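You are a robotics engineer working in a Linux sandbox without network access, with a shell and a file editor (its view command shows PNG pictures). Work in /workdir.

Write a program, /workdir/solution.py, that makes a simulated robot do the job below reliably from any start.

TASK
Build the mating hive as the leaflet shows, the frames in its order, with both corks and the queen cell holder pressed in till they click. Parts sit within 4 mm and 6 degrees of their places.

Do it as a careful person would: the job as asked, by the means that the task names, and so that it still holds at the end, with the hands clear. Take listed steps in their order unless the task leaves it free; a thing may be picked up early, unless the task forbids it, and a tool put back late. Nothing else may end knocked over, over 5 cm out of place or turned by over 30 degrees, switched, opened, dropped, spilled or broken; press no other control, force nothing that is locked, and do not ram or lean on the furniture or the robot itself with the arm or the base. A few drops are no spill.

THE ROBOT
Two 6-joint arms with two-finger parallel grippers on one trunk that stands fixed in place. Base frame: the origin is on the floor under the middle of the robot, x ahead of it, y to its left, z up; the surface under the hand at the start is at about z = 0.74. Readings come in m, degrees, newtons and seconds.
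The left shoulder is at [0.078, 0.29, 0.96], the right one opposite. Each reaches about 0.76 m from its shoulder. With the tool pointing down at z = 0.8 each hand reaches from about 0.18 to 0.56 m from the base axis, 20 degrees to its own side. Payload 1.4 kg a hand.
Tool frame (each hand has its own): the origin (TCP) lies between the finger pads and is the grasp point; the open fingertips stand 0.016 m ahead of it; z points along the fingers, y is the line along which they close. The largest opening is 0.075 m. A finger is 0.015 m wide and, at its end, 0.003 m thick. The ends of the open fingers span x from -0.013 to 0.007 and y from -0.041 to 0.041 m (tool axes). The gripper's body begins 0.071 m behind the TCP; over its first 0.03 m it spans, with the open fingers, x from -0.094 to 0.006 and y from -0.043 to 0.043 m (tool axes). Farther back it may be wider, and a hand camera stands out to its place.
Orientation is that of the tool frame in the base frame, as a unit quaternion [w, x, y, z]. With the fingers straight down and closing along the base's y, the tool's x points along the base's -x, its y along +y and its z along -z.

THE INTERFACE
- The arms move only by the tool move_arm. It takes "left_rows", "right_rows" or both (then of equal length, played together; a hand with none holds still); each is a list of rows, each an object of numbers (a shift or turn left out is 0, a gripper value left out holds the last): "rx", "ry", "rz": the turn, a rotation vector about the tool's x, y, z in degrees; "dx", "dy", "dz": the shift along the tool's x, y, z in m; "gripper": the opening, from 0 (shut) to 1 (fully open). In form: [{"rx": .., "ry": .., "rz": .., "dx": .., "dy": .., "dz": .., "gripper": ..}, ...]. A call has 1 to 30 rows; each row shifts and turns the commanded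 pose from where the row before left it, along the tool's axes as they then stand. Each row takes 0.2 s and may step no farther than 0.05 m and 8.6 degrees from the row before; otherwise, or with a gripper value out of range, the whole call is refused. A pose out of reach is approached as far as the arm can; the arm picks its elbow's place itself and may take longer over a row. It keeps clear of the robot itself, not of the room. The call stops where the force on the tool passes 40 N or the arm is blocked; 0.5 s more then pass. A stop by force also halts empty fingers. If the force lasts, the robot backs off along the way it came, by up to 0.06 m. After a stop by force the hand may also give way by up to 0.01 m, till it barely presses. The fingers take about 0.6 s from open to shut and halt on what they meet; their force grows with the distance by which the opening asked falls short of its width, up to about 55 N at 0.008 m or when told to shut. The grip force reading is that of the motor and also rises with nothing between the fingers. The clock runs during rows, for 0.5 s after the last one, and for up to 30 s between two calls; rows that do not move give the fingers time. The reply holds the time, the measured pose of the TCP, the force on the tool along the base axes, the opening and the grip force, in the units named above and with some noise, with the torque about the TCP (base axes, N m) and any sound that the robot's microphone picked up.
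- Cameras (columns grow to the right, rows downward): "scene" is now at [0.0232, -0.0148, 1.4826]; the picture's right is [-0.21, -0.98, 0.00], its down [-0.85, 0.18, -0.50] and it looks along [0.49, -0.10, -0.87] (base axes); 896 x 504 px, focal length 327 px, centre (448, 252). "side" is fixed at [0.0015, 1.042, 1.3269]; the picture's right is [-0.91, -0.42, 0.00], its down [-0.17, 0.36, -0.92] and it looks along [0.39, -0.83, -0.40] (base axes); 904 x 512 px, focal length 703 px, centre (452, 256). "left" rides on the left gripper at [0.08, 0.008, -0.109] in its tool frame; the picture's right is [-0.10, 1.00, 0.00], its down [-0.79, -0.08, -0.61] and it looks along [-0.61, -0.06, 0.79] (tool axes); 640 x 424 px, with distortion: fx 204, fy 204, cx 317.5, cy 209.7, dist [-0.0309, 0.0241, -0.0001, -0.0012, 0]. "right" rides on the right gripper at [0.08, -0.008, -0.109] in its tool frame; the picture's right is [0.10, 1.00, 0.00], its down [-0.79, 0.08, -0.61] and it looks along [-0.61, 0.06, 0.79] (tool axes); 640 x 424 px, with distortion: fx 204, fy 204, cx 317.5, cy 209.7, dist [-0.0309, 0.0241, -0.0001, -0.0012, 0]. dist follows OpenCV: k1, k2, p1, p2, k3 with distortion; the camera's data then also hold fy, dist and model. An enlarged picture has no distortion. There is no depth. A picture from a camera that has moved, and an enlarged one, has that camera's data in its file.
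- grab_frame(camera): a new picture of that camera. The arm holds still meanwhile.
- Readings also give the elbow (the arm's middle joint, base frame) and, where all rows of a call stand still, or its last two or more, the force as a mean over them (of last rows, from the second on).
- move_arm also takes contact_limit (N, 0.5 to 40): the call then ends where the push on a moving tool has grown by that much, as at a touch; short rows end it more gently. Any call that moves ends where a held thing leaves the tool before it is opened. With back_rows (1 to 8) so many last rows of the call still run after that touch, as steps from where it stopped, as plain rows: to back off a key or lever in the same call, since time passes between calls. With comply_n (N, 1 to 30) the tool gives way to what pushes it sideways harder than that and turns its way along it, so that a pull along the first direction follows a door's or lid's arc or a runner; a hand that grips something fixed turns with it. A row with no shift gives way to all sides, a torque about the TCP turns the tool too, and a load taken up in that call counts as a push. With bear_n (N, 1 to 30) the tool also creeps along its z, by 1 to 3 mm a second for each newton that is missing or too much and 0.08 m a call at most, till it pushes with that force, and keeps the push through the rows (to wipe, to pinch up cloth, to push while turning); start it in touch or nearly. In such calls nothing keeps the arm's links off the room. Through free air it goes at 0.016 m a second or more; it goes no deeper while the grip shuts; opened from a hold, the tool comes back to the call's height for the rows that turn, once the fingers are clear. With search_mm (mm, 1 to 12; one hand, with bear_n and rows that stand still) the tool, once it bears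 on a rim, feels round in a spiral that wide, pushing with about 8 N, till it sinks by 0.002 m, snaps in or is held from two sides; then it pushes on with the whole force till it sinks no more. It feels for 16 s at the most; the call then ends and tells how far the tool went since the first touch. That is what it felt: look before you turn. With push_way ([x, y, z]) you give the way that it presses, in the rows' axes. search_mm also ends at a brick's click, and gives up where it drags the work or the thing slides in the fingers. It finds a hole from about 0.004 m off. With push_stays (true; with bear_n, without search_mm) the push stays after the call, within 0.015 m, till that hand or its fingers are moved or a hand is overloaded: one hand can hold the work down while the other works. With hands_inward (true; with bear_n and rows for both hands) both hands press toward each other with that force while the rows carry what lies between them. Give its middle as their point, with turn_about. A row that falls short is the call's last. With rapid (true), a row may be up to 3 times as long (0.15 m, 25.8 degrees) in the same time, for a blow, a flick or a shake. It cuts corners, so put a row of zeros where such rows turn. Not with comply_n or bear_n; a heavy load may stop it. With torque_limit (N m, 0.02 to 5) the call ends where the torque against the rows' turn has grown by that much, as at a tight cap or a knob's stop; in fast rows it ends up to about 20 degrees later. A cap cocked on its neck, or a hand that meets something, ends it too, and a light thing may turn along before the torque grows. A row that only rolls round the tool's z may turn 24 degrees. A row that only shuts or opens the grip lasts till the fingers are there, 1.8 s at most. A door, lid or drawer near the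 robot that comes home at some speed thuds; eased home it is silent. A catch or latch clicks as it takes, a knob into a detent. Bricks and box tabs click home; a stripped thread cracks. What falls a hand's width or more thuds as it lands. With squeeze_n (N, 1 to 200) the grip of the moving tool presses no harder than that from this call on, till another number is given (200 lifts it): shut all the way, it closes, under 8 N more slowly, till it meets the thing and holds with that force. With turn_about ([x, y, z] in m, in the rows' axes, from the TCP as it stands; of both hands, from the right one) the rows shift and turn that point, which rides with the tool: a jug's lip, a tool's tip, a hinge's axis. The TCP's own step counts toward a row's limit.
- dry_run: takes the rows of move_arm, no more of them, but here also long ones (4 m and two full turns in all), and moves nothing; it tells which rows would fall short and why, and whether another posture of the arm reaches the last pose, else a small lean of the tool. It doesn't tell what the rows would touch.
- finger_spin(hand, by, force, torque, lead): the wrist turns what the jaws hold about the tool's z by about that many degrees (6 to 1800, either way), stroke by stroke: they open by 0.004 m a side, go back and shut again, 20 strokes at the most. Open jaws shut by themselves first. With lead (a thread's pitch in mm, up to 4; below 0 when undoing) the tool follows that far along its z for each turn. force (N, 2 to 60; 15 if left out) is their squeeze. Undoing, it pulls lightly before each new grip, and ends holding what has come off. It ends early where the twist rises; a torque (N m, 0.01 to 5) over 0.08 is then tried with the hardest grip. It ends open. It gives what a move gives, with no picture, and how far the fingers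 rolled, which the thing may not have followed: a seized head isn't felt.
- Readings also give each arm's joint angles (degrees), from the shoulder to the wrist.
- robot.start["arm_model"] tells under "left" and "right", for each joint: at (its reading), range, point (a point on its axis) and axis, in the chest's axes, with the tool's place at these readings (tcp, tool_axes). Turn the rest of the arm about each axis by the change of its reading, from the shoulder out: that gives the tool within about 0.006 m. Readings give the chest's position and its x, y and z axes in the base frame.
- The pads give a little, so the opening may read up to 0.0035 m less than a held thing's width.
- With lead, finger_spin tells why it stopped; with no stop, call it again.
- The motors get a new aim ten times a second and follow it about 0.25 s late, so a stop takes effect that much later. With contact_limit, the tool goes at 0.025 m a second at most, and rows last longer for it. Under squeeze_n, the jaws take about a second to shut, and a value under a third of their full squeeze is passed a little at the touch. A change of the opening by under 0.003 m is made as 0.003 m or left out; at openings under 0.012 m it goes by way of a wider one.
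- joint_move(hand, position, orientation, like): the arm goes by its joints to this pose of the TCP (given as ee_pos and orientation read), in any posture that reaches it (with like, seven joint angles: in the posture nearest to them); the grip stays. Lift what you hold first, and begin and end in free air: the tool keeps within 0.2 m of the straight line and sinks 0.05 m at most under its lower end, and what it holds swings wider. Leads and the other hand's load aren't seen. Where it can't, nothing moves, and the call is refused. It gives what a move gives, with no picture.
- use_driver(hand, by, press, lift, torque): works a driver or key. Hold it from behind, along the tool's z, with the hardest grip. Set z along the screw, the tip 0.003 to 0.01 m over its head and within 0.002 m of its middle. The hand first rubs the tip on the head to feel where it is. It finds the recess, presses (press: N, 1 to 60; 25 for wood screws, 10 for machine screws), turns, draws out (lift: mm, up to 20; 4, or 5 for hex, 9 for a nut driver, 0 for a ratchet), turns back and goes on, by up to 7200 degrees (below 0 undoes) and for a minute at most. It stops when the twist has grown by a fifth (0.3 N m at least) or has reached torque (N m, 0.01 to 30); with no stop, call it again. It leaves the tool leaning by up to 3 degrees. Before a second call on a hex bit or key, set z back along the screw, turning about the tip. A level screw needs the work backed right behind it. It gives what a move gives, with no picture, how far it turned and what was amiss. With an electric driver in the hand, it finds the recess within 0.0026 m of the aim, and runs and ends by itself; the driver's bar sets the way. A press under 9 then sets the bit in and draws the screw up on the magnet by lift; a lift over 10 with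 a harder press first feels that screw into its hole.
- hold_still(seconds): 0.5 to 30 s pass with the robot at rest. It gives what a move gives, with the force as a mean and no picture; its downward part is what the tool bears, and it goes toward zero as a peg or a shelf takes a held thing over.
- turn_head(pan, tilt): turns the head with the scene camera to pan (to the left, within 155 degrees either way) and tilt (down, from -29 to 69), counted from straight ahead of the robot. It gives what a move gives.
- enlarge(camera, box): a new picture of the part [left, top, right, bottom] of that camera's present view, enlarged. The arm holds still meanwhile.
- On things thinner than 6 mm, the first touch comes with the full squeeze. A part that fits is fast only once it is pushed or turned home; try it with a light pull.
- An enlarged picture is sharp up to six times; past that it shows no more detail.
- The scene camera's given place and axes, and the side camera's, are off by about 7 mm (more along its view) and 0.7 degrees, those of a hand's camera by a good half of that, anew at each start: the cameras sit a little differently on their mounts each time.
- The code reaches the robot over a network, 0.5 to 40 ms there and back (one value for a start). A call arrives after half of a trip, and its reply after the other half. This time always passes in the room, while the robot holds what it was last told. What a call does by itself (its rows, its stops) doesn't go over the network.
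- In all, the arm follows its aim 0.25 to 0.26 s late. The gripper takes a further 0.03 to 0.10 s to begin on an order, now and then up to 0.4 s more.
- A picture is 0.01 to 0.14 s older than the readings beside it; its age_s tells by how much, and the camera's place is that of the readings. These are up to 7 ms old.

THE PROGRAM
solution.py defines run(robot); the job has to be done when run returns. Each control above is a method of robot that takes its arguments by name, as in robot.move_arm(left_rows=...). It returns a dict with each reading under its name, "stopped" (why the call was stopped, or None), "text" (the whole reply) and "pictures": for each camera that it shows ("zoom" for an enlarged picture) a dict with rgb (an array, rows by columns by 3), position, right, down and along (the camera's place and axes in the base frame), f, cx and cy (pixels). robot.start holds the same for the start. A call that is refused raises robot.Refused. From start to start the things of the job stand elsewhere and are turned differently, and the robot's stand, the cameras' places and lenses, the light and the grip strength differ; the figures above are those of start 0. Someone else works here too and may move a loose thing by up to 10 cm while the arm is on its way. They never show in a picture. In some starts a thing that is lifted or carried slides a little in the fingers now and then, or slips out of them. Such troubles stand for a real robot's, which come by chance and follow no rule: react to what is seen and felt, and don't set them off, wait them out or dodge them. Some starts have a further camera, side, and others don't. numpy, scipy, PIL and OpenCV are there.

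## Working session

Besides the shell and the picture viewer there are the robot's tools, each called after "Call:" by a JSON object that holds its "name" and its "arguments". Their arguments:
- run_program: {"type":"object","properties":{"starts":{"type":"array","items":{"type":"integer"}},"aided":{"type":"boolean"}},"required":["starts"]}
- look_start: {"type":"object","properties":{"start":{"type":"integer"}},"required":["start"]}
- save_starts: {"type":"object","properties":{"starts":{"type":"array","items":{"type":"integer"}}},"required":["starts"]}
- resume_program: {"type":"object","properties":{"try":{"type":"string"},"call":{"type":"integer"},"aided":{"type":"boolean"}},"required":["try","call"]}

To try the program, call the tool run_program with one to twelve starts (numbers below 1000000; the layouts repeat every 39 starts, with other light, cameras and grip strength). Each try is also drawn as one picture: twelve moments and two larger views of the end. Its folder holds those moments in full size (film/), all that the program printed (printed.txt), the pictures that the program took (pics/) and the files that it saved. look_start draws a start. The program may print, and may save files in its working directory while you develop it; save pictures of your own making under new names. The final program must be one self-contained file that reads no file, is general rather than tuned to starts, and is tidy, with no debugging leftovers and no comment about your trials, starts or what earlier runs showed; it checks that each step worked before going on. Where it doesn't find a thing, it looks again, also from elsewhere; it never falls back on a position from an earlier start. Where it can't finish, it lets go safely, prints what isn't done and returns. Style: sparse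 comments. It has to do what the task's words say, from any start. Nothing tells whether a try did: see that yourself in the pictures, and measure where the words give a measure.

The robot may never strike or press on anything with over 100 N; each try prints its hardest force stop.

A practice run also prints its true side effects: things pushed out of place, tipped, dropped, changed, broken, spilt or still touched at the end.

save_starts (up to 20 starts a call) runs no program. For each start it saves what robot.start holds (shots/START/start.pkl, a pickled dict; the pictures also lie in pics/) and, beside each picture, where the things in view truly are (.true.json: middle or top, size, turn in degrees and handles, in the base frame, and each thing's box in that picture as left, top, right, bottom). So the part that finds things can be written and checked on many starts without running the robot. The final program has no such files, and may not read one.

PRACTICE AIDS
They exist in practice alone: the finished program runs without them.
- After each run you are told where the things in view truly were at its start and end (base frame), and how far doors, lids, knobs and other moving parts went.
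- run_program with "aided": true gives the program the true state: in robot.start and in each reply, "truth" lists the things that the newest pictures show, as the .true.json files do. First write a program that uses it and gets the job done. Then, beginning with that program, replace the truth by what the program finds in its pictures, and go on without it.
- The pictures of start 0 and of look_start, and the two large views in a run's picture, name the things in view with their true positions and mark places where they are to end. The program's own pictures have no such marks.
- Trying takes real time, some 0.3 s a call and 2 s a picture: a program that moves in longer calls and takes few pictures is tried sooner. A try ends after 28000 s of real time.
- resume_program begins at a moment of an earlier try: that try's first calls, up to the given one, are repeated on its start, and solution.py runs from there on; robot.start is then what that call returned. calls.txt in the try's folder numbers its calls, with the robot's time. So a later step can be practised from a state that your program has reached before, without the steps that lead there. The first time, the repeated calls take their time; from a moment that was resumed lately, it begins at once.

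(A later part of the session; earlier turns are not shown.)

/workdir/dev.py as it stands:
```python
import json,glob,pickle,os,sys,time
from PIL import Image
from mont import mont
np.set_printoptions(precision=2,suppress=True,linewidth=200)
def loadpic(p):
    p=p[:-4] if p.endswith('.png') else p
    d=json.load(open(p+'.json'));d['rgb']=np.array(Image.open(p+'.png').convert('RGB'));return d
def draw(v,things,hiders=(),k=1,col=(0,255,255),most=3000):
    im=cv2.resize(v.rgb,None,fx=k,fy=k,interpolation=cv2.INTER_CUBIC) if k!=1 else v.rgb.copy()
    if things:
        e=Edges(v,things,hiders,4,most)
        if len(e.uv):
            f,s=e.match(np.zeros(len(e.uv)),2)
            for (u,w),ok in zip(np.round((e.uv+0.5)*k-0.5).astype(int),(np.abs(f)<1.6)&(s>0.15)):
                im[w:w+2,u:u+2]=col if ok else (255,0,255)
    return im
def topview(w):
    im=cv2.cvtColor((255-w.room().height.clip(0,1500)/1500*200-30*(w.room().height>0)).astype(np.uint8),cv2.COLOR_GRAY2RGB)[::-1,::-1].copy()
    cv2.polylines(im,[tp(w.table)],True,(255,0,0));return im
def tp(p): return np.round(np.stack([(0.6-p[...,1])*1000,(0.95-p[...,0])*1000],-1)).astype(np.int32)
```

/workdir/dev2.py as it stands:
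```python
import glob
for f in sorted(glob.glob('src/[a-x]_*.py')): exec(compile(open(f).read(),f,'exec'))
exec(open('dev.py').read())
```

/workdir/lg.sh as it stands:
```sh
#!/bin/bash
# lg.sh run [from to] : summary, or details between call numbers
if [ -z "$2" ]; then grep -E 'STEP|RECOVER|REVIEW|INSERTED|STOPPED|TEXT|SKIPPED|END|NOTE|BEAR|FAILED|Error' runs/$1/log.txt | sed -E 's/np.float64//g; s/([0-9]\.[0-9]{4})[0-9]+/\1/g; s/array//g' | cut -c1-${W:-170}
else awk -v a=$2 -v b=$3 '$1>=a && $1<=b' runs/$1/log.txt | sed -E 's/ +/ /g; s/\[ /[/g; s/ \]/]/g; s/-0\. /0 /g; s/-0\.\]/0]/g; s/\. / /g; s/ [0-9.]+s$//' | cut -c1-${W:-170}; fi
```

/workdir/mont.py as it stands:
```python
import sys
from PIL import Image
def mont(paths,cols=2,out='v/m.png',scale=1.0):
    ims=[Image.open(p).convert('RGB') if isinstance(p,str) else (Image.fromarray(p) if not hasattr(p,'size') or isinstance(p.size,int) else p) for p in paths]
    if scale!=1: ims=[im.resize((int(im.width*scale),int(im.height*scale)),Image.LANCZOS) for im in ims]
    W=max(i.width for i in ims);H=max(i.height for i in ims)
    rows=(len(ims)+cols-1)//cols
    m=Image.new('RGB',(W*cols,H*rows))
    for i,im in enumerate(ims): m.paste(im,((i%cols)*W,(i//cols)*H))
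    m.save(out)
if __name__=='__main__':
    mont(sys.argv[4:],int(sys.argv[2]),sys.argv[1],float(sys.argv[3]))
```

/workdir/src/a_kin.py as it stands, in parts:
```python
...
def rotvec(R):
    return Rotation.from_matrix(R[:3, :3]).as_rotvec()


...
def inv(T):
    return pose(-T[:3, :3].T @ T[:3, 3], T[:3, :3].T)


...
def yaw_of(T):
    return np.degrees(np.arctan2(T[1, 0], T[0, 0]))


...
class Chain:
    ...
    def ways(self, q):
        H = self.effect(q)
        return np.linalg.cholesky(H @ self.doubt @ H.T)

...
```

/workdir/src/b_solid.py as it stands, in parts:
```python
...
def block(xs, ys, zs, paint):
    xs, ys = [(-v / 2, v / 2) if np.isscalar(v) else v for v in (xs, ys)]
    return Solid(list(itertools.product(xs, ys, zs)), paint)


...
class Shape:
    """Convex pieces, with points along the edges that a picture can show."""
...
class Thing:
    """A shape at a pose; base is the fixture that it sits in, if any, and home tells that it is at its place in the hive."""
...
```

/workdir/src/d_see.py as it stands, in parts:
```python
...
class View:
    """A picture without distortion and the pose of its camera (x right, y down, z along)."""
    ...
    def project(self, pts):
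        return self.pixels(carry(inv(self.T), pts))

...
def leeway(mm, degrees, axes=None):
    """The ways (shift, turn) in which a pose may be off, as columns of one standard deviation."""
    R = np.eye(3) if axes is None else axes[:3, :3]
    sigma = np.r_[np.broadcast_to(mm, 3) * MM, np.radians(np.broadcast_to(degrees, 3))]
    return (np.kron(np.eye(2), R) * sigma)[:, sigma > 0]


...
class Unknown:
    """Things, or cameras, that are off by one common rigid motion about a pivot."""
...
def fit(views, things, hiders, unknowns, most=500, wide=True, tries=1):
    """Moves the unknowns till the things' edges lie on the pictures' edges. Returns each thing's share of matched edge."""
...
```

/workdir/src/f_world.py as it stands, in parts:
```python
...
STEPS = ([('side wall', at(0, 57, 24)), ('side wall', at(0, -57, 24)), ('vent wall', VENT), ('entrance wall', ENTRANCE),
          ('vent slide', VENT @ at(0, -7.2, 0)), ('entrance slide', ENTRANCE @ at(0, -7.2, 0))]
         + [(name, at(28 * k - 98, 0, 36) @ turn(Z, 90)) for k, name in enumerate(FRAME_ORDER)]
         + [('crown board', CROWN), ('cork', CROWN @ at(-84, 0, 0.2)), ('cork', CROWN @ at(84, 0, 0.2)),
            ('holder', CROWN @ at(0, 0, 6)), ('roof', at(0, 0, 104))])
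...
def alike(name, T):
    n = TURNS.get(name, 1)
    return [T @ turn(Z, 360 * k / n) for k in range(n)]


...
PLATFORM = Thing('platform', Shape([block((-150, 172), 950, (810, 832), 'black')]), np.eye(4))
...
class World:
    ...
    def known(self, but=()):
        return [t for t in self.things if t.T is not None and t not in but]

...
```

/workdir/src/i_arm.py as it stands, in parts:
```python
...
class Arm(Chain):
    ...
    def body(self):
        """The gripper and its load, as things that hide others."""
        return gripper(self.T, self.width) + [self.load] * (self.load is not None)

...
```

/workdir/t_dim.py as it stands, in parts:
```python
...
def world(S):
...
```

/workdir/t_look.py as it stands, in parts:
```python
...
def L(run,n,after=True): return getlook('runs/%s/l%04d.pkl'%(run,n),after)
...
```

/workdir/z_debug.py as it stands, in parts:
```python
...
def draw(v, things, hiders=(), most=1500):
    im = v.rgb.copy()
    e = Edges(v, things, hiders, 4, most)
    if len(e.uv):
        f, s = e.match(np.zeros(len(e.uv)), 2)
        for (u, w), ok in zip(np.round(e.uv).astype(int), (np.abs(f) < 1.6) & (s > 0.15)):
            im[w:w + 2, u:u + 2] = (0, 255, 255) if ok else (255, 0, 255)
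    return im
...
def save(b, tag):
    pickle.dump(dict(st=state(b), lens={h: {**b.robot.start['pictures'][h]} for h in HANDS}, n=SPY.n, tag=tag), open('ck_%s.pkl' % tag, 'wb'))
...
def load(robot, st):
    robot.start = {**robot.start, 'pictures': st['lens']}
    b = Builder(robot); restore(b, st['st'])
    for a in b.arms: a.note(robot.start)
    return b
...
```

```bash
cd /workdir; W=140 ./lg.sh 014_start3 33 64 | grep -v "PLAN\|REVIEW"; W=140 ./lg.sh 014_start3 280 319 | grep -v "REVIEW";  W=140 ./lg.sh 014_start18 125 132; cd runs/014_start3; ls o003[5-9]* o004* o005* o006* o007* o008*| tr '\n' ' '
```

```text
 33 look r f239 arm[0.1 -0.3 -0.4 0.1 0 0.] m0.82
 33 NOTE prepare
 33 NOTE scan 
 33 NOTE fetch vent slide [210.5 -259.1 744.9]
 34 grip r [50.5] ->50.1
 35 go r [19 10 135 55 84 -69.] qerr [-0.1 0.2 -0.3 -0.6 0.5 0.9]
 36 look r f516 arm[0.8 -2.2 1.3 -0.2 -0.9 -0.2] m0.78 | vent slide 0.87/351 [-0.2 -0.4 0 -1.4 1.8 0.]
 37 go r [20 18 135 49 84 -68.] qerr [0.3 0.2 0.2 0 -0.1 -0.3]
 38 look r f516 arm[0.3 -0.1 0.1 0 -0.1 0.] m0.74 | vent slide 0.80/373 [-0.2 0.6 -0.8 0.1 -0.7 -0.1]
 39 glide r err [-0.2 -0.3 0.4 0 0.5 0.1] F [-0.2 -0.9 1.6]
 40 look r f513 arm[0.6 -1.1 0.7 -0.2 0 0.] m0.62 | vent slide 0.69/375 [-0.8 0.4 0.2 0.1 0 0.3]
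 41 grip r [42.5 38 33 0 0.] ->33.0
 42 glide r err [0.7 -1 -1.3 0.1 -0.1 -0.3] F [-1.4 0.1 -0.4]
 44 STOPPED stopped in row 1 (right hand): the held thing left the tool; the commanded pose is now the measured one
 44 RECOVER NoneType: None []
 45 grip r [50.5] ->50.7
 46 glide r err [-1.2 0.5 -1.7 0 -0.1 -0.3] F [0.1 0.6 -1.5]
 48 go r [-110 0 65 85 90 0.] qerr [0 -0.1 0.4 -0.5 -0.4 -0.1]
 55 NOTE search [('vent slide', array([178.3, -172.3, 744.3]), array([0 , 0.9, 0.4]), np.True_)] missing []
 55 NOTE prepare
 55 NOTE scan 
 55 NOTE fetch vent slide [178.3 -172.3 744.3]
 56 grip l [59.9] ->60.0
 59 go l [64 70 37 75 74 54.] qerr [0.1 -0.4 0.8 0 0.3 -0.1]
 60 look l f517 arm[6.1 2.6 -0.3 0.8 0.1 0.2] m0.70 | vent slide 0.72/173 [0.2 -0.2 1.2 1.3 1.8 0.1]
 61 go l [65 74 33 77 72 54.] qerr [0.1 1.4 -2 1 -0.2 0.3]
 62 look l f514 arm[-0.8 0.7 -0.2 0.1 0.2 0] m0.63 | vent slide 0.57/92 [-0.1 -0.6 0 0.2 0.2 0.1]
 63 glide l err [0.6 -1.6 3.5 -0.6 -0.1 -0.4] F [-1.2 4.3 1.8]
 64 look l f513 arm[0.4 -0.4 1.1 -0.1 0 0.] m0.25 | vent slide 0.03/52 [0.8 -0.9 0.3 0.7 -0.1 -1.]
 64 RECOVER NoneType: None []
 280 glide r err [-0.1 0.1 -0.4 -0.1 0 0.2] F [3.7 2.2 -0.1]
 281 look r f256 arm[-0.2 0.2 -0.9 -0.1 0.1 0.1] m0.72 | hive 0.79/84 [-0.1 -0.2 0 0 0 0.] | held 0.76/478 [0 0.1 0 0.1 0 0.]
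 283 look r f256 arm[0.2 -0.1 0.4 0.1 0 -0.1] m0.73 | hive 0.69/82 [0.1 0.1 0 0 0 -0.1] | held 0.73/467 [0 0.1 -0.3 2.4 -1 -0.9]
 284 glide r err [0.5 1 1.5 0.1 -0.3 -0.1] F [-1 0 -0.6]
 285 look r f260 arm[-0.1 0.2 -0.5 0 0 0.1] m0.77 | hive 0.69/72 [0.1 0.1 0 0 0 -0.1] | held 0.76/480 [0 0.1 0.1 0.1 0.1 0.1]
 288 look r f260 arm[-0.4 0.5 0.1 0 0 0.1] m0.70 | hive 0.66/98 [-0.1 -0.6 0 0 0 0.1] | held 0.76/479 [0.3 0 0.2 -0.1 -4.6 0.4]
 289 glide r err [-1 -1.5 -0.9 0.1 0.2 -0.1] F [0.2 -0.5 -2.]
 290 look r f251 arm[-0.4 -0.5 -0.5 0 0.2 0] m0.72 | hive 0.61/63 [0.1 0.2 0 0 0 0] | held 0.79/483 [0 0 0 0 0 0.]
 291 glide r err [1.4 1.7 1 0.1 -0.3 0.2] F [-3.8 -1.9 -1.4]
 292 look r f250 arm[0.4 -0.4 0.1 0 0 0] m0.78 | hive 0.50/55 [-0.1 0.2 0 0 0 -0.1] | held 0.78/483 [0 0 -0.1 0 0 0.]
 293 glide r err [-1.1 -1 -1.1 -0.2 0.4 -0.3] F [1.4 0.3 -0.9]
 294 look r f250 arm[0 -0.1 -0.1 0 0 0.] m0.72 | hive 0.65/65 [0 0 0 0 0 0.1] | held 0.79/483 [0 0 0 0 0 0]
 297 look r f248 arm[-0.3 0.9 0.7 0 -0.1 0.2] m0.75 | hive 0.46/50 [0.1 -0.1 0 0 0 -0.1] | held 0.79/484 [0.3 0 0.4 0.3 -1.5 0.1]
 297 RECOVER NoneType: None []
 298 glide r err [1.3 -0.8 -1.4 0 0.1 -0.1] F [0.9 -0.3 -2.3]
 299 look r f248 arm[-0.7 0.3 -1.2 0 0.2 0.] m0.77 | hive 0.47/42 [0.2 -0.2 0 0 0 0.] | held 0.79/484 [0 0 0 0 0 0.]
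 299 PLAN crown board right place 0.1 [42 -1 18.1] x z [0 -0.3 -1.] S [446.6 -147.2 856.]
 300 go r [31 30 81 53 106 28.] qerr [-0.3 -0.2 0.6 -0.8 -0.5 -0.4]
 301 look r f248 arm[0.5 -0.6 -0.6 -0.1 0 -0.1] m0.78 | hive 0.60/61 [0 0.1 0 0 0 0.] | held 0.78/484 [0 0 0 -0.1 0 0]
 302 glide r err [-1.4 -0.2 1.2 -0.3 0 -0.2] F [-0.1 -1.1 -2.6]
 303 look r f247 arm[0.4 -0.7 0.4 0 0 -0.1] m0.71 | hive 0.59/53 [-0.2 0.3 0 0 0 0.] | held 0.78/484 [0 0.1 0 0 0.1 0.]
 305 look r f248 arm[-0.3 1.1 0.7 0.1 0 0.2] m0.77 | hive 0.48/55 [0 -0.2 0 0 0 -0.1] | held 0.78/481 [0.1 0 0.1 0 -1.1 0.1]
 306 glide r err [0.8 0.5 0.8 -0.1 -0.1 -0.1] F [0.1 -0.3 -1.]
 307 look r f247 arm[0.2 -0.9 -0.4 -0.1 0 -0.1] m0.76 | hive 0.48/53 [0.1 0.2 0 0 0 0.] | held 0.78/481 [0 0 0 0 0 0.]
 309 look r f247 arm[0 0 0.3 0 0 0.1] m0.70 | hive 0.45/65 [-0.1 0.3 0 0 0 -0.1] | held 0.77/474 [0.1 0 0.2 2.6 -0.5 -0.8]
 310 glide r err [-0.4 -0.2 0.1 0.1 0 0] F [1.3 1.5 -1.7]
 311 look r f251 arm[-0.2 0.3 -0.9 0 0.1 0.] m0.73 | hive 0.58/52 [0 -0.5 0 0 0 0.] | held 0.78/488 [0 0.1 0.1 0 0 0.1]
 314 look r f247 arm[0.4 -0.2 0.8 0 -0.2 -0.1] m0.80 | hive 0.57/52 [0.3 -0.1 0 0 0 0.] | held 0.79/488 [0.2 0 0.3 0 -1.5 1.2]
 315 glide r err [-0.1 -0.6 0 -0.1 0.3 0.4] F [-0.4 -0.5 -1.9]
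 316 look r f249 arm[-0.6 -0.4 -0.8 -0.1 0.1 0.] m0.72 | hive 0.57/52 [0.1 0.1 0 0 0 0] | held 0.79/488 [0 0 0 -0.1 0 0.]
 319 look r f244 arm[0.3 0.7 0.4 0.1 -0.1 0.1] m0.78 | hive 0.45/47 [-0.1 0.1 0 0 0 0] | held 0.80/492 [0.3 0 0.3 0.1 -1.7 1.2]
 319 RECOVER NoneType: None []
 125 look l f352 arm[-1.2 0.4 -1.2 0.2 -0.1 -0.2] m0.78 | side wall 0.89/268 [0.7 2.5 0.6 0.9 0.1 0]
 125 INSERTED 
 125 STEP 14 crown board real 369s clock 316
 125 PLAN crown board right place 0.1 [-42 1 18.1] x z [0 0.3 -1.] S [442.8 -139.3 855.6]
 128 go l [-110 0 65 85 90 0.] qerr [1 0.2 0.6 -0.8 0.4 0.2]
 129 grip r [34.] ->33.6
 131 go r [-25 10 135 23 84 -30.] qerr [-1.1 0.2 -0.3 0.2 -0.1 -0.9]
 132 look r f328 arm[-0.3 2.9 1.9 0.4 -0.4 0.3] m0.67 | crown board 0.45/352 [0.2 -2.6 0 0 0 0]
 132 RECOVER NoneType: None []
o0036.jpg o0038.jpg o0040.jpg o0060.jpg o0062.jpg o0064.jpg o0079.jpg o0082.jpg o0084.jpg o0086.jpg ls: cannot access 'o005*': No such file or directory
```

```bash
cd /workdir/runs; python3 ../mont.py /tmp/m.jpg 3 0.8 014_start3/o0040.jpg 014_start3/o0062.jpg 014_start3/o0064.jpg 014_start3/o0281.jpg 014_start3/o0297.jpg 014_start18/o0132.jpg 014_start18/o0221.jpg 014_start18/o0250.jpg 014_start3/o0079.jpg; W=140 ../lg.sh 014_start18 213 236 2>/dev/null; cd ..; W=140 ./lg.sh 014_start18 215 236 | grep -v REVIEW
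```

```text
 215 glide r err [-1 -0.3 -0.6 -0.1 0.1 0.2] F [0.5 0.2 -1.7]
 216 look r f516 arm[0.2 -0.8 -0.8 -0.1 0 -0.2] m0.93 | held 0.84/95 [1.3 -0.2 -0.8 -0.1 -1.3 -0.5]
 218 go r [-1 27 89 67 76 85.] qerr [0.1 -0.6 0.3 0 0.3 -0.2]
 219 look r f516 arm[-0.5 -1.1 0.9 0.2 -0.2 -0.1] m0.90 | crown board 0.98/260 [0.3 0.1 0 0 -0.3 -0.1] | held 0.83/95 [-2 0.2 2.9 -0.1 0.2 0
 220 glide r err [1.5 0 -2.2 0.2 0 -0.1] F [2.3 0.6 -0.5]
 221 look r f513 arm[0.2 -0.7 -0.4 0 0.1 -0.1] m0.92 | crown board 1.00/234 [0 0 0 -0.1 0.2 0.] | held 0.89/94 [-0.2 0 0.3 0 0.1 0.4]
 222 STOPPED stopped in row 12 (right hand): it sank and bears again, or is held from two sides; the commanded pose is now the measured one
 222 BEAR {'bear_n': 25, 'push_way': [-0.24170421609265652, -0.00707809645167745, 0.9703241584510071], 'search_mm': 4} ["right joints allow 
 222 RECOVER NoneType: None []
 223 glide r err [-1.2 -1.3 -5.8 -1.1 0.2 0.1] F [0.8 0.1 -3.4]
 224 look r f513 arm[0.2 -0.7 -0.4 -0.1 0 -0.1] m0.59 | hive 0.02/46 [-4.4 -4.9 -0.1 0 0 0.1] | held 0.84/92 [-0.4 0 0.8 -0.1 2.3 -0.1]
 226 go r [-110 0 65 85 90 0.] qerr [-0.1 -0.2 -0.2 0.3 -0.3 -0.1]
 233 NOTE search [] missing []
 233 PLAN cork right place 1.8 [0.9 -0.5 17.9] y z [-0.2 0.1 -1.] S [437.6 -232.3 855.8]
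 235 go r [-3 27 92 64 74 84.] qerr [-0.3 -0.2 1 -0.5 1.5 -0.3]
 236 look r f513 arm[0.4 -2.1 0.1 -0.1 0 -0.3] m0.55 | crown board 0.02/261 [-0.1 0.4 0 0.2 0 0] | held 0.87/90 [-0.1 0 0.1 0 0.3 -0.1]
 236 RECOVER NoneType: None []
```

View /tmp/m.jpg

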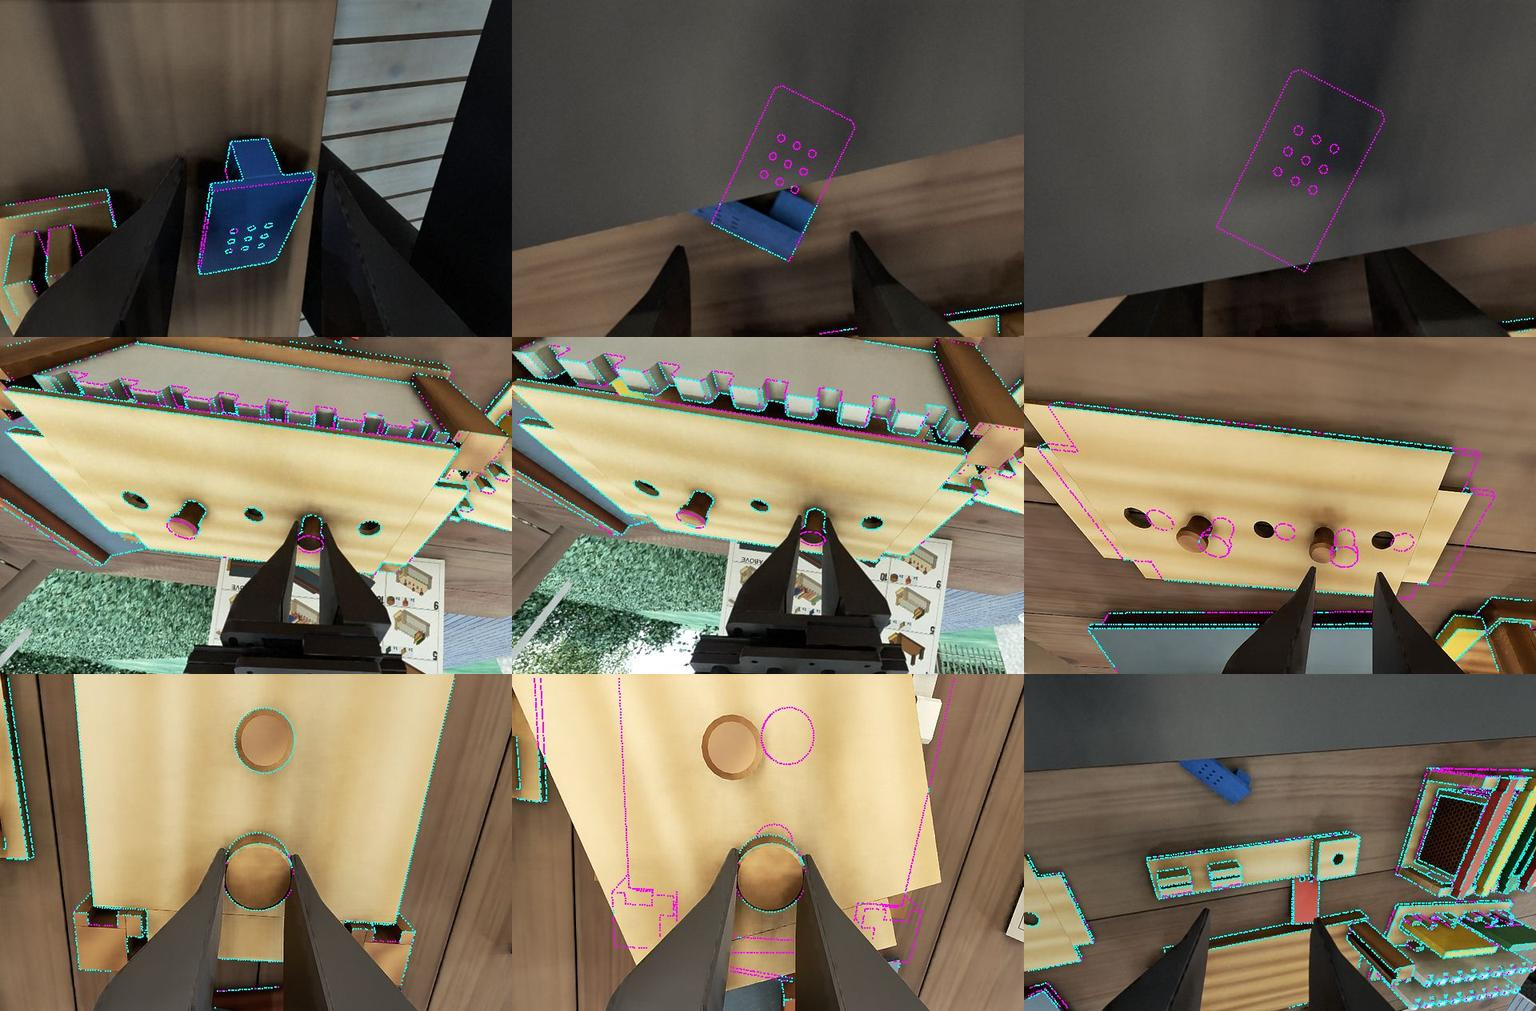

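```bash
cd /workdir; cat > t_rel.py <<'E'
"""t_rel.py run step from to: load's pose relative to its place after each look"""
exec(open('dev2.py').read())
run,k,a,b=sys.argv[1],*map(int,sys.argv[2:5])
np.set_printoptions(precision=1,suppress=True)
for f in sorted(glob.glob('runs/%s/l*.pkl'%run)):
    n=int(f[-8:-4])
    if a<=n<=b:
        st=pickle.loads(pickle.load(open(f,'rb'))['after']); th=st['things']; h=[t for t in th if t['name']=='hive'][0]['T']
        arm=[x for x in st['arms'] if x['load'] is not None]
        name,local=STEPS[k]
        ts=[th[arm[0]['load']]] if arm else [t for t in th if t['name']==name]
        D=min((inv(h@P)@t['T'] for P in alike(name,local) for t in ts),key=lambda D:np.linalg.norm(rotvec(D))+10*np.linalg.norm(D[:3,3]))
        print(n,'held' if arm else 'free',D[:3,3]*1e3,np.degrees(rotvec(D)),'hive',h[:3,3]*1e3,round(yaw_of(h),2))
E
python3 t_rel.py 014_start3 14 270 300; python3 t_rel.py 014_start3 14 385 440;  echo; python3 t_rel.py 014_start0 14 130 147; echo; python3 t_rel.py 014_start9 14 230 251; echo;  python3 t_rel.py 014_start18 14 150 167
```

```text
270 free [-342.8  140.3 -116. ] [0.1 0.  0.6] hive [ 444.8 -147.   739.9] -90.26
273 held [-341.9  143.7  -88.4] [ 0.4 -0.2  0.4] hive [ 445.2 -146.9  739.9] -90.18
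275 held [-4.3  0.8 34.8] [-0.1  0.3  0.4] hive [ 446.2 -146.7  740. ] -90.24
277 held [-0.1 -0.1 15.3] [ 0.1  0.3 -0.6] hive [ 446.2 -146.8  740. ] -90.25
279 held [ 1.7 -1.6  6.1] [ 0.  -3.2 -0.2] hive [ 446.2 -146.9  740. ] -90.21
281 held [ 0.4  0.  14.8] [0.1 0.1 0.3] hive [ 446.1 -147.1  740. ] -90.17
283 held [ 3.  -1.7  6.3] [ 0.2 -3.1 -0.6] hive [ 446.3 -147.   740. ] -90.25
285 held [ 1.1 -0.5 17.1] [-0.4 -0.1  0.1] hive [ 446.4 -146.9  740. ] -90.31
288 held [-0.5  1.5  6.2] [4.7 0.3 0.2] hive [ 446.3 -147.4  740. ] -90.24
290 held [-2.2  1.8 14.5] [ 0.4 -0.  -0.1] hive [ 446.4 -147.2  740. ] -90.25
292 held [ 1.2 -2.2 17. ] [-0.3 -0.1  0.3] hive [ 446.3 -147.1  740.1] -90.35
294 held [-1.3  1.5 14.9] [ 0.4  0.2 -0.4] hive [ 446.3 -147.1  740. ] -90.28
297 held [ 1.9 -5.9 12.1] [-0.4 -0.4  0.2] hive [ 446.4 -147.2  740.1] -90.36
299 held [ 1.6 -6.1 19.6] [-0.1 -0.3  0.1] hive [ 446.6 -147.4  740. ] -90.35
386 held [-0.3 -6.4 10.5] [-3.5  0.2  0.1] hive [ 446.6 -145.5  740.4] -90.5
388 held [-0.7  0.6 14.8] [ 0.2  0.  -0.3] hive [ 446.5 -145.3  740.5] -90.37
391 held [ 4.3 -3.2  8.1] [ 0.1 -2.2 -1.9] hive [ 446.6 -145.6  740.5] -90.44
393 held [ 4.9 -4.2 26.7] [ 0.2 -2.1 -1.7] hive [ 446.2 -145.6  740.6] -90.41
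395 held [ 1.9 -1.2 36.2] [-0.3 -0.9 -0.2] hive [ 446.1 -145.5  740.6] -90.42
397 held [-1.7  1.4 17.4] [0.2 0.6 0.5] hive [ 446.6 -145.8  740.6] -90.51
399 held [ 0.5 -0.8 15.9] [-0.  -0.1  0.1] hive [ 446.4 -145.4  740.6] -90.58
401 held [0.3 0.4 7.4] [ 3.7 -0.9 -0.3] hive [ 446.4 -145.8  740.7] -90.48
403 held [-1.1 -0.6 16.4] [-0.3  0.1  0.2] hive [ 446.3 -145.7  740.7] -90.59
405 held [ 2.4 -3.7  8.9] [ 0.2 -1.8 -1.3] hive [ 446.1 -146.   740.7] -90.59
407 held [ 0.7 -0.4 16.6] [-0.1 -0.2  0. ] hive [ 446.6 -146.   740.7] -90.73
410 held [-0.4 -4.9 10.9] [-2.5  0.2  0. ] hive [ 446.4 -146.1  740.7] -90.62
412 held [-1.7  1.5 15. ] [0.2 0.3 0.3] hive [ 446.5 -145.9  740.7] -90.73
414 held [-0.1  0.1 15.4] [ 0.3  0.1 -0.2] hive [ 446.4 -145.5  740.8] -90.7
417 held [-1.  -4.2 10.5] [-3.2  0.1  0.8] hive [ 446.3 -145.7  740.8] -90.6
419 held [-0.6 -3.8 18.1] [-2.9  0.   1.1] hive [ 446.3 -145.5  740.9] -90.56
421 held [ 1.4  1.1 36.5] [-0.4  0.1  0.5] hive [ 446.3 -145.6  740.9] -90.65
423 held [-1.  -0.5 17.5] [ 0.2  0.1 -0.5] hive [ 446.5 -145.5  740.9] -90.48
425 held [0.6 1.7 7.5] [ 6.  -0.1 -0.6] hive [ 446.2 -145.8  740.9] -90.54
427 held [-0.3  1.  14.2] [ 0.4 -0.1  0.4] hive [ 446.1 -145.7  741. ] -90.79
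429 held [ 2.  -2.7  8.3] [ 0.1 -2.  -0.9] hive [ 446.  -145.8  741. ] -90.72
431 held [ 0.4 -0.1 17.2] [-0.1  0.   0.1] hive [ 446.  -145.9  741. ] -90.83
434 held [-0.4 -4.  10.6] [-2.4  0.2  0. ] hive [ 446.  -146.1  741. ] -90.75
436 held [-0.3 -0.6 16.6] [-0.4 -0.1 -0.1] hive [ 446.2 -146.   741. ] -90.77
439 held [ 4.1 -2.1  7.1] [ 0.  -2.6 -0.9] hive [ 446.2 -146.4  741. ] -90.64

132 held [-458.8  151.9  -89.6] [ 0.3 -0.2  7.6] hive [ 539.7 -133.1  739.9] -89.76
134 held [-0.9  1.2 34.9] [0.5 0.7 0.1] hive [ 539.3 -133.4  739.9] -89.76
136 held [-2.4 -0.3 17.3] [-0.3  0.4 -0.2] hive [ 539.3 -133.   740. ] -89.78
138 held [-1.2 -2.1 16.6] [-0.1 -0.  -0.1] hive [ 539.1 -132.7  739.9] -89.79
140 held [-1.  -1.2 16.3] [ 0.1 -0.3  0.2] hive [ 539.1 -132.7  740. ] -89.79
142 held [1.2 1.2 5.6] [-0.4  0.3  0. ] hive [ 539.3 -132.5  739.9] -89.75
147 free [1.2 1.2 0.2] [ 0. -0.  0.] hive [ 539.6 -133.   739.9] -89.7

230 held [368.9 -58.8 -89.8] [-0.6  0.3 15.4] hive [ 569.7 -183.6  740.4] -91.0
232 held [ 6.8 -4.1 33.1] [-0.4 -0.7 -0.5] hive [ 570.1 -182.8  740.5] -90.51
234 held [-0.4  2.1 19.5] [ 0.9 -0.2 -0.3] hive [ 570.4 -182.6  740.6] -90.4
236 held [-0.5 -1.7 14.1] [-0.4  0.1  0.2] hive [ 569.9 -182.9  740.5] -90.38
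238 held [ 1.  -0.7 14.1] [-0.3 -0.2  0. ] hive [ 569.9 -183.   740.5] -90.39
240 held [-0.   1.9  7.9] [ 4.2 -0.9  0.5] hive [ 569.8 -183.1  740.5] -90.43
242 held [ 0.3  2.  17.7] [ 0.6  0.1 -0.1] hive [ 570.2 -182.9  740.5] -90.45
244 held [-0.5 -0.1 16. ] [-0.2 -0.   0.1] hive [ 569.9 -183.3  740.5] -90.5
246 held [-0.4 -1.2  4. ] [-0.3 -0.1  0. ] hive [ 569.9 -183.5  740.4] -90.48
251 free [-0.6 -0.9 -0.4] [-0.3  0.1  0.1] hive [ 570.  -183.7  740.4] -90.48

151 free [-342.2  125.4 -115. ] [0.2 0.1 1.3] hive [ 443.4 -141.5  739.6] -90.79
153 free [-341.8  125.7 -114.9] [0.3 0.1 1.2] hive [ 443.5 -141.6  739.6] -90.73
156 held [-340.6  127.3  -86. ] [0.2 0.1 1.1] hive [ 443.3 -141.9  739.6] -90.63
158 held [-1.   2.  36.2] [ 0.3  0.3 -0.2] hive [ 443.5 -141.5  739.9] -90.39
160 held [-0.1 -1.3 14.6] [-0.2  0.4 -0.2] hive [ 443.6 -141.4  739.9] -90.36
162 held [-0.4  0.7  4.2] [ 0.1  0.1 -0. ] hive [ 443.4 -141.9  739.9] -90.48
167 free [-0.6  1.2 -0.1] [ 0.1  0.1 -0.1] hive [ 443.5 -141.7  739.9] -90.48
```

```bash
cd /workdir; sed -n 150,293p src/d_see.py; W=140 ./lg.sh 014_start3 79 86 | grep -v "PLAN\|REVIEW\|search"; W=140 ./lg.sh 014_start3 124 134 | grep -v "PLAN\|REVIEW\|search"; cat t_look.py | head -30
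```

```text
        """How far each point moves across its edge (pixels) per metre that it shifts in the room."""
        z = self.local[:, 2:]
        g = np.hstack([self.normal, -np.sum(self.normal * self.local[:, :2], 1, keepdims=True) / z]) * self.view.f / z
        return g @ self.view.T[:3, :3].T

    def match(self, offset, width):
        """The best edge near the given offsets: its offset and score."""
        t = np.arange(-self.reach, self.reach + 1)
        rows = np.arange(len(offset))
        k = np.clip((self.score / (1 + ((t - offset[:, None]) / width) ** 2)).argmax(1), 1, len(t) - 2)
        a, b, c = [self.slope[rows, k + d] for d in (-1, 0, 1)]
        return t[k] + np.clip((a - c) / np.minimum(2 * (a - 2 * b + c), -1e-6), -0.6, 0.6), self.score[rows, k]


def leeway(mm, degrees, axes=None):
    """The ways (shift, turn) in which a pose may be off, as columns of one standard deviation."""
    R = np.eye(3) if axes is None else axes[:3, :3]
    sigma = np.r_[np.broadcast_to(mm, 3) * MM, np.radians(np.broadcast_to(degrees, 3))]
    return (np.kron(np.eye(2), R) * sigma)[:, sigma > 0]


def motion(twist, pivot):
    R = rot(twist[3:])
    return pose(pivot + twist[:3] - R @ pivot, R)


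class Unknown:
    """Things, or cameras, that are off by one common rigid motion about a pivot."""

    def __init__(self, members, pivot, ways):
        self.members, self.pivot, self.ways = list(members), np.array(pivot, float), ways
        self.start = [m.T for m in members]
        self.x, self.doubt = np.zeros(ways.shape[1]), ways @ ways.T

    def leave(self, member):
        kept = [(m, T) for m, T in zip(self.members, self.start) if m is not member]
        self.members, self.start = [m for m, _ in kept], [T for _, T in kept]

    def set(self, x):
        self.x = x
        M = motion(self.ways @ x, self.pivot)
        for m, T in zip(self.members, self.start):
            m.T = M @ T

    def effect(self, edges, things):
        g, pts = edges.pull(), carry(edges.view.T, edges.local)
        J = np.hstack([g, np.cross(pts - self.pivot - self.ways[:3] @ self.x, g)]) @ self.ways
        if edges.view in self.members:
            return -J
        return J * np.isin(edges.who, [k for k, t in enumerate(things) if t in self.members])[:, None]


def hunt(sets, J, x, rng):
    """A wide search for the unknowns, on the edge scores at hand."""
    reach = max(e.reach for e in sets)
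    score = np.vstack([np.pad(e.score * e.trust[:, None], ((0, 0), (reach - e.reach,) * 2)) for e in sets]).astype(np.float32)
    rows = np.arange(len(score))[:, None] * (2 * reach + 1)
    strength, basis = np.linalg.eigh(J.T @ J / len(J))
    strength = np.sqrt(np.maximum(strength, 1e-9))
    tries = rng.standard_normal((len(x), 1500)) * rng.uniform(0.2, 1.4, 1500) - x[:, None]
    tries[:, 0] = 0
    width = max(1.5, reach / 5)
    while True:
        wide = cv2.GaussianBlur(cv2.dilate(score, np.ones((1, 2 * int(width / 2) + 1))), (0, 1), width / 2)
        wide -= 0.7 * wide.mean(1, keepdims=True)
        wide[:, [0, -1]] = 0
        k = np.clip(J.astype(np.float32) @ tries.astype(np.float32) + (reach + 0.5), 0, 2 * reach).astype(np.int32)
        worth = wide.ravel()[k + rows].sum(0) / (len(J) + 25) - 0.002 * np.sum((tries + x[:, None]) ** 2, 0)
        best = tries[:, np.argsort(-worth)[:24]]
        if width < 1.2:
            return best[:, 0]
        spread = np.minimum(0.45 * width / strength, 0.5)[:, None]
        tries = np.tile(best, 25) + basis @ (spread * rng.standard_normal((len(x), 600)) * rng.uniform(0.2, 1, 600))
        tries[:, :24] = best
        width *= 0.75


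def merit_of(shares):
    shares = np.array(list(shares.values())).reshape(-1, 2)
    return shares[:, 0] @ shares[:, 1] / (shares[:, 1].sum() + 8)


def fit(views, things, hiders, unknowns, most=500, wide=True, tries=1):
    """Moves the unknowns till the things' edges lie on the pictures' edges. Returns each thing's share of matched edge."""
    results, start = [], [u.x for u in unknowns]
    for seed in range(tries):
        for u, x in zip(unknowns, start):
            u.set(x)
        shares = descend(views, things, hiders, unknowns, most, wide and seed != 1, np.random.default_rng(seed))
        results.append((merit_of(shares) - 0.004 * sum(u.x @ u.x for u in unknowns), shares, [(u.x, u.doubt) for u in unknowns]))
        if results[-1][0] > 0.75:
            break
    _, shares, states = max(results, key=lambda r: r[0])
    for u, (x, u.doubt) in zip(unknowns, states):
        u.set(x)
    return shares


def descend(views, things, hiders, unknowns, most, wide, rng):
    cuts = np.cumsum([len(u.x) for u in unknowns])[:-1]
    share = {t: (0.0, 0) for t in things}
    for stage in range(0 if wide else 1, 3 if things else 0):
        sets = [Edges(v, things, hiders, 6, most // 2 if stage == 0 else most) for v in views]
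        sets = [e for e in sets if len(e.uv) > 4]
        if not sets:
            break
        Js = [np.hstack([u.effect(e, things) for u in unknowns]) for e in sets]
        J, x = np.vstack(Js), np.concatenate([u.x for u in unknowns])
        dx = np.zeros(len(x))
        if stage == 0:
            for e, Je in zip(sets, Js):
                e.reach = int(np.clip(2.5 * np.percentile(np.linalg.norm(Je, axis=1), 85), 6, 90))
                e.measure()
            dx = hunt(sets, J, x, rng)
        trust = np.concatenate([e.trust for e in sets])
        for width in (2.5, 1.8, 1.2, 1.0, 1.0):
            found, score = np.hstack([e.match(Je @ dx, 1.5 * width) for e, Je in zip(sets, Js)])
            miss = found - J @ dx
            w = 0.6 * trust * score / (1 + (miss / width) ** 2) ** 2
            H = (J.T * w) @ J + np.eye(len(x))
            dx = dx + np.linalg.solve(H, J.T @ (w * miss) - x - dx)
        spread = np.linalg.inv(H)
        for u, i in zip(unknowns, np.split(np.arange(len(x)), cuts)):
            u.set((x + dx)[i])
            u.doubt = u.ways @ spread[np.ix_(i, i)] @ u.ways.T
        who = np.concatenate([e.who for e in sets])
        good = np.minimum(score / 0.4, 1) * (np.abs(found - J @ dx) < 1.6)
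        share = {t: (np.sum((good * trust)[who == k]) / (np.sum(trust[who == k]) + 1e-6), int(np.sum(who == k)))
                 for k, t in enumerate(things)}
    return share


def mosaic(pics):
    """One picture made of enlarged tiles of the same camera."""
    f = pics[0]['f']
    boxes = np.array([np.array([-p['cx'], -p['cy'], p['rgb'].shape[1] - p['cx'], p['rgb'].shape[0] - p['cy']]) * f / p['f'] for p in pics])
    low, high = np.ceil(boxes[:, :2].min(0)), np.floor(boxes[:, 2:].max(0))
    size = tuple(int(v) for v in high - low)
    rgb = np.zeros(size[::-1] + (3,), np.uint8)
    for p, box in zip(pics, boxes):
        k = f / p['f']
        M = np.column_stack([k * np.eye(2), box[:2] - low + (k - 1) / 2])
        cv2.warpAffine(p['rgb'], M, size, rgb, cv2.INTER_CUBIC, cv2.BORDER_TRANSPARENT)
    return View({**pics[0], 'rgb': rgb, 'cx': -low[0], 'cy': -low[1]})
 79 look r f369 arm[0.2 -0.7 0.1 -0.1 0 -0.1] m0.80
 79 NOTE fetch vent slide [182.7 -192.4 752.5]
 80 grip r [55.8] ->55.8
 81 go r [34 16 128 50 87 27.] qerr [0 0.1 -0.3 0.4 -0.5 -0.2]
 82 look r f516 arm[1.7 -0.3 -0.4 -0.1 0 -0.1] m0.77 | vent slide 0.70/231 [-0.3 -0.2 0.7 -1.2 1.4 0.2]
 83 go r [34 22 129 44 87 28.] qerr [0.1 -0.1 0.3 -0.4 0.5 0.2]
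 84 look r f513 arm[-0.4 -0.4 -0.2 0 0.2 0.1] m0.65 | vent slide 0.50/164 [0.1 0.1 0.1 0 0.2 0.1]
 85 glide r err [0.2 0.7 0.8 0 0 -0.1] F [-1.2 -0.5 1.5]
 86 look r f513 arm[-0.6 -0.2 0.4 -0.1 0.1 0.2] m0.67 | vent slide 0.00/35 [0 0 0 0 0 0]
 86 RECOVER NoneType: None []
 124 look l f351 arm[1 0.8 -0.8 0.2 -0.1 -0.1] m0.78
 124 NOTE fetch vent slide [182.6 -192.1 753.8]
 126 go l [-110 0 65 85 90 0.] qerr [0.2 0.1 0 -0.1 0.5 0.2]
 127 grip r [55.8] ->55.8
 129 go r [33 12 131 48 86 26.] qerr [-0.1 -0.2 -0.1 0.3 0 -0.1]
 130 look r f513 arm[0.7 -0.4 -0.3 -0.3 0.1 -0.1] m0.75 | vent slide 0.60/165 [-0.7 -0.4 2.3 -3.1 3.4 -0.4]
 131 go r [34 22 129 44 87 27.] qerr [0.3 0 0.2 -0.2 -0.2 0.2]
 132 look r f513 arm[-0.5 0 -0.3 0 0.2 0.1] m0.65 | vent slide 0.48/167 [0.1 -0.1 0.1 -0.1 0.3 0]
 133 glide r err [0.5 1 1.8 -0.2 0.3 0] F [-0.3 -0.4 1.4]
 134 look r f513 arm[-0.5 -0.2 0.3 -0.1 0.1 0.] m0.45 | vent slide 0.00/52 [0 0 0 0 0 0.]
 134 RECOVER NoneType: None []
exec(open('dev2.py').read())
zs=open('z_debug.py').read()
exec(zs[zs.index('def d6'):zs.index('def wrap')]);exec(zs[zs.index('def restore'):zs.index('def load(')])
class R:
    start=pickle.load(open('shots/3/start.pkl','rb'))
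def getlook(path,after=False):
    d=pickle.load(open(path,'rb'));b=Builder(R);restore(b,d['after' if after else 'st'])
    pic={**d['pic'],'rgb':cv2.imdecode(d['pic']['rgb'],1)}
    arm=b.arms[HANDS.index(d['args'][0])];v=View(pic);v.T=arm.T@arm.eye
    return b,arm,v,d
def L(run,n,after=True): return getlook('runs/%s/l%04d.pkl'%(run,n),after)
def crop(rgb,x,y,w,h,k=4): return cv2.resize(rgb[y:y+h,x:x+w],None,fx=k,fy=k,interpolation=cv2.INTER_CUBIC)
```

```bash
cd /workdir; cat > /tmp/a.py <<'E'
exec(open('t_look.py').read())
ims=[]
for run,ns in (('014_start3',(60,62,79,82,84,100,124,148,153,192)),('014_start18',(37,40,42))):
    vs=[]
    for n in ns:
        b,arm,v,d=L(run,n); vs.append((v,arm,b))
    print(run,[ (a.shift*1e3).round(1) for a in b.arms])
    for (v,arm,b),n in zip(vs,ns):
        P=Thing('p',PLATFORM.shape,np.eye(4)); u=Unknown([P],np.array([.172,-.15,.83]),leeway((8,0,0),(0,0,1)))
        sh=fit([v],[P],arm.body()+b.world.known(),[u],400,True,3)
        print(n,'eye',(v.T[:3,3]*1e3).round(),np.round(sh[P],2),(u.ways@u.x*[1e3,1,1,1,1,57.3]).round(1)[[0,5]])
        if n in(60,79,148,153,37,42): ims.append(draw(v,[P],arm.body()))
Image.fromarray(np.vstack([np.hstack([cv2.resize(i,(512,339)) for i in ims[k:k+3]]) for k in (0,3)])).save('/tmp/m.jpg')
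E
python3 /tmp/a.py
```

```text
014_start3 [array([ 7.1, -8.6,  0.7]), array([ 2.3, -4.7, -0.3])]
60 eye [ 162. -144.  938.] [  0.7 131. ] [-0.9  0.2]
62 eye [ 160. -152.  927.] [  0.73 122.  ] [0.3 0.2]
79 eye [ 156. -243. 1072.] [  0.84 252.  ] [-1.2 -0.1]
82 eye [ 155. -179.  953.] [  0.93 145.  ] [ 0.5 -0. ]
84 eye [ 153. -178.  920.] [  0.86 112.  ] [ 3.6 -0.1]
100 eye [ 151. -180. 1080.] [  0.69 217.  ] [-1.5 -0.1]
124 eye [ 205. -120. 1043.] [  0.54 400.  ] [10.8 -0.1]
148 eye [ 152. -299. 1057.] [  0.79 210.  ] [-1.6 -0. ]
153 eye [ 348.  448. 1029.] [  0.65 319.  ] [8.5 0. ]
192 eye [ 249. -282. 1060.] [  0.51 339.  ] [0.8 0. ]
014_start18 [array([-3.8, -1.4, -2.7]), array([-3.4,  1.2, -2.6])]
37 eye [ 458.  320. 1074.] [0.34 7.  ] [-1.3  0.2]
40 eye [ 473.   81. 1060.] [0. 0.] [0. 0.]
42 eye [ 196.  280. 1052.] [  0.65 245.  ] [43.1  2. ]
```

View /tmp/m.jpg

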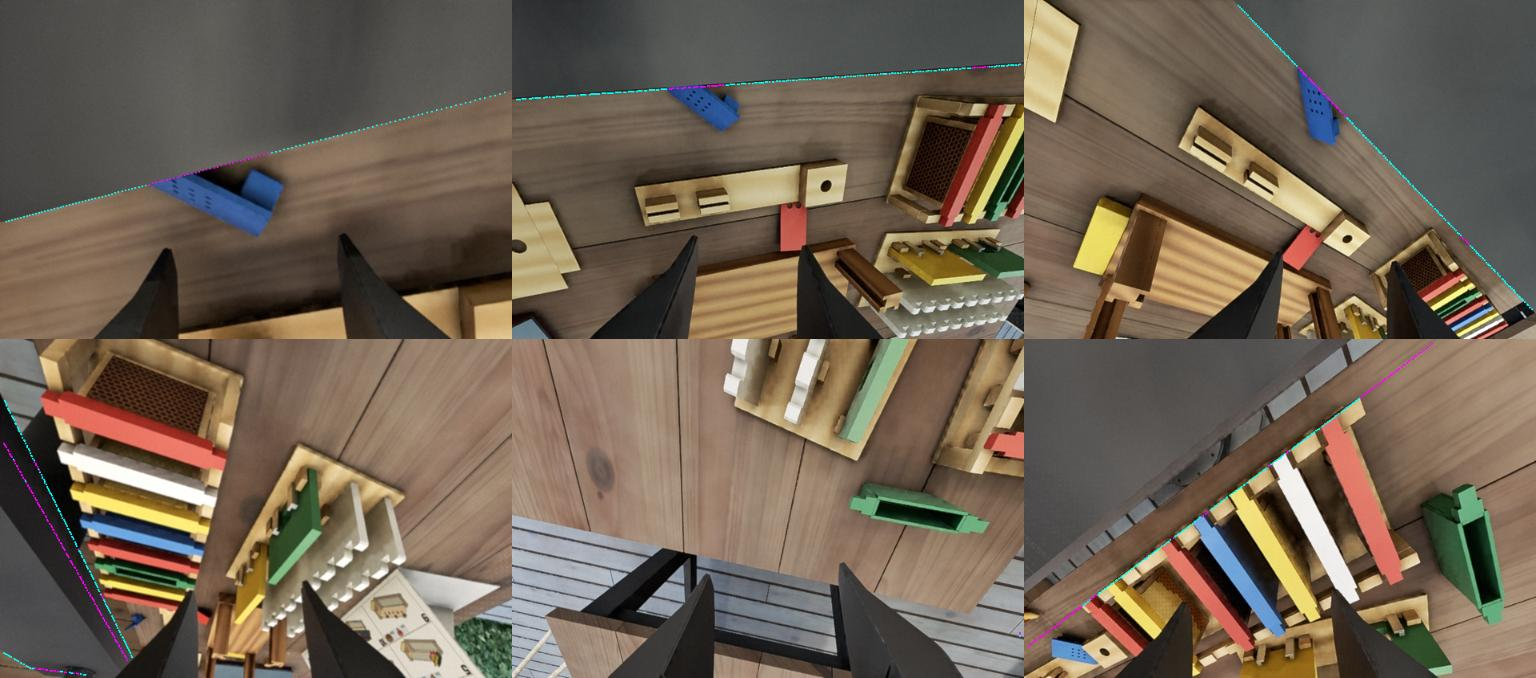

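```bash
cd /workdir; cat > /tmp/a.py <<'E'
exec(open('dev2.py').read())
ims=[]
for s in range(20):
    st=pickle.load(open('shots/%d/start.pkl'%s,'rb'))
    if 'side' in st['pictures'] and len(ims)<2:
        v=View(st['pictures']['side']); v.T=v.told; print(s,v.T[:3,3])
        P=Thing('p',Shape([block((-150,166),950,(837,857),'black')]),np.eye(4))
        im=draw(v,[P],[]); uv=v.project(np.array([[.166,.475,.85]]))[0].astype(int); print(uv)
        x0=max(0,uv[0]-200);y0=max(0,min(uv[1]-150,512-280))
        ims.append(cv2.resize((255*(im[y0:y0+280,x0:x0+400]/255.)**.6).astype(np.uint8),(800,560),interpolation=cv2.INTER_CUBIC))
Image.fromarray(np.hstack(ims)).save('/tmp/m.jpg')
E
python3 /tmp/a.py
```

```text
0 [0.   1.04 1.33]
[539 455]
1 [0.14 0.69 1.29]
[479 616]
```

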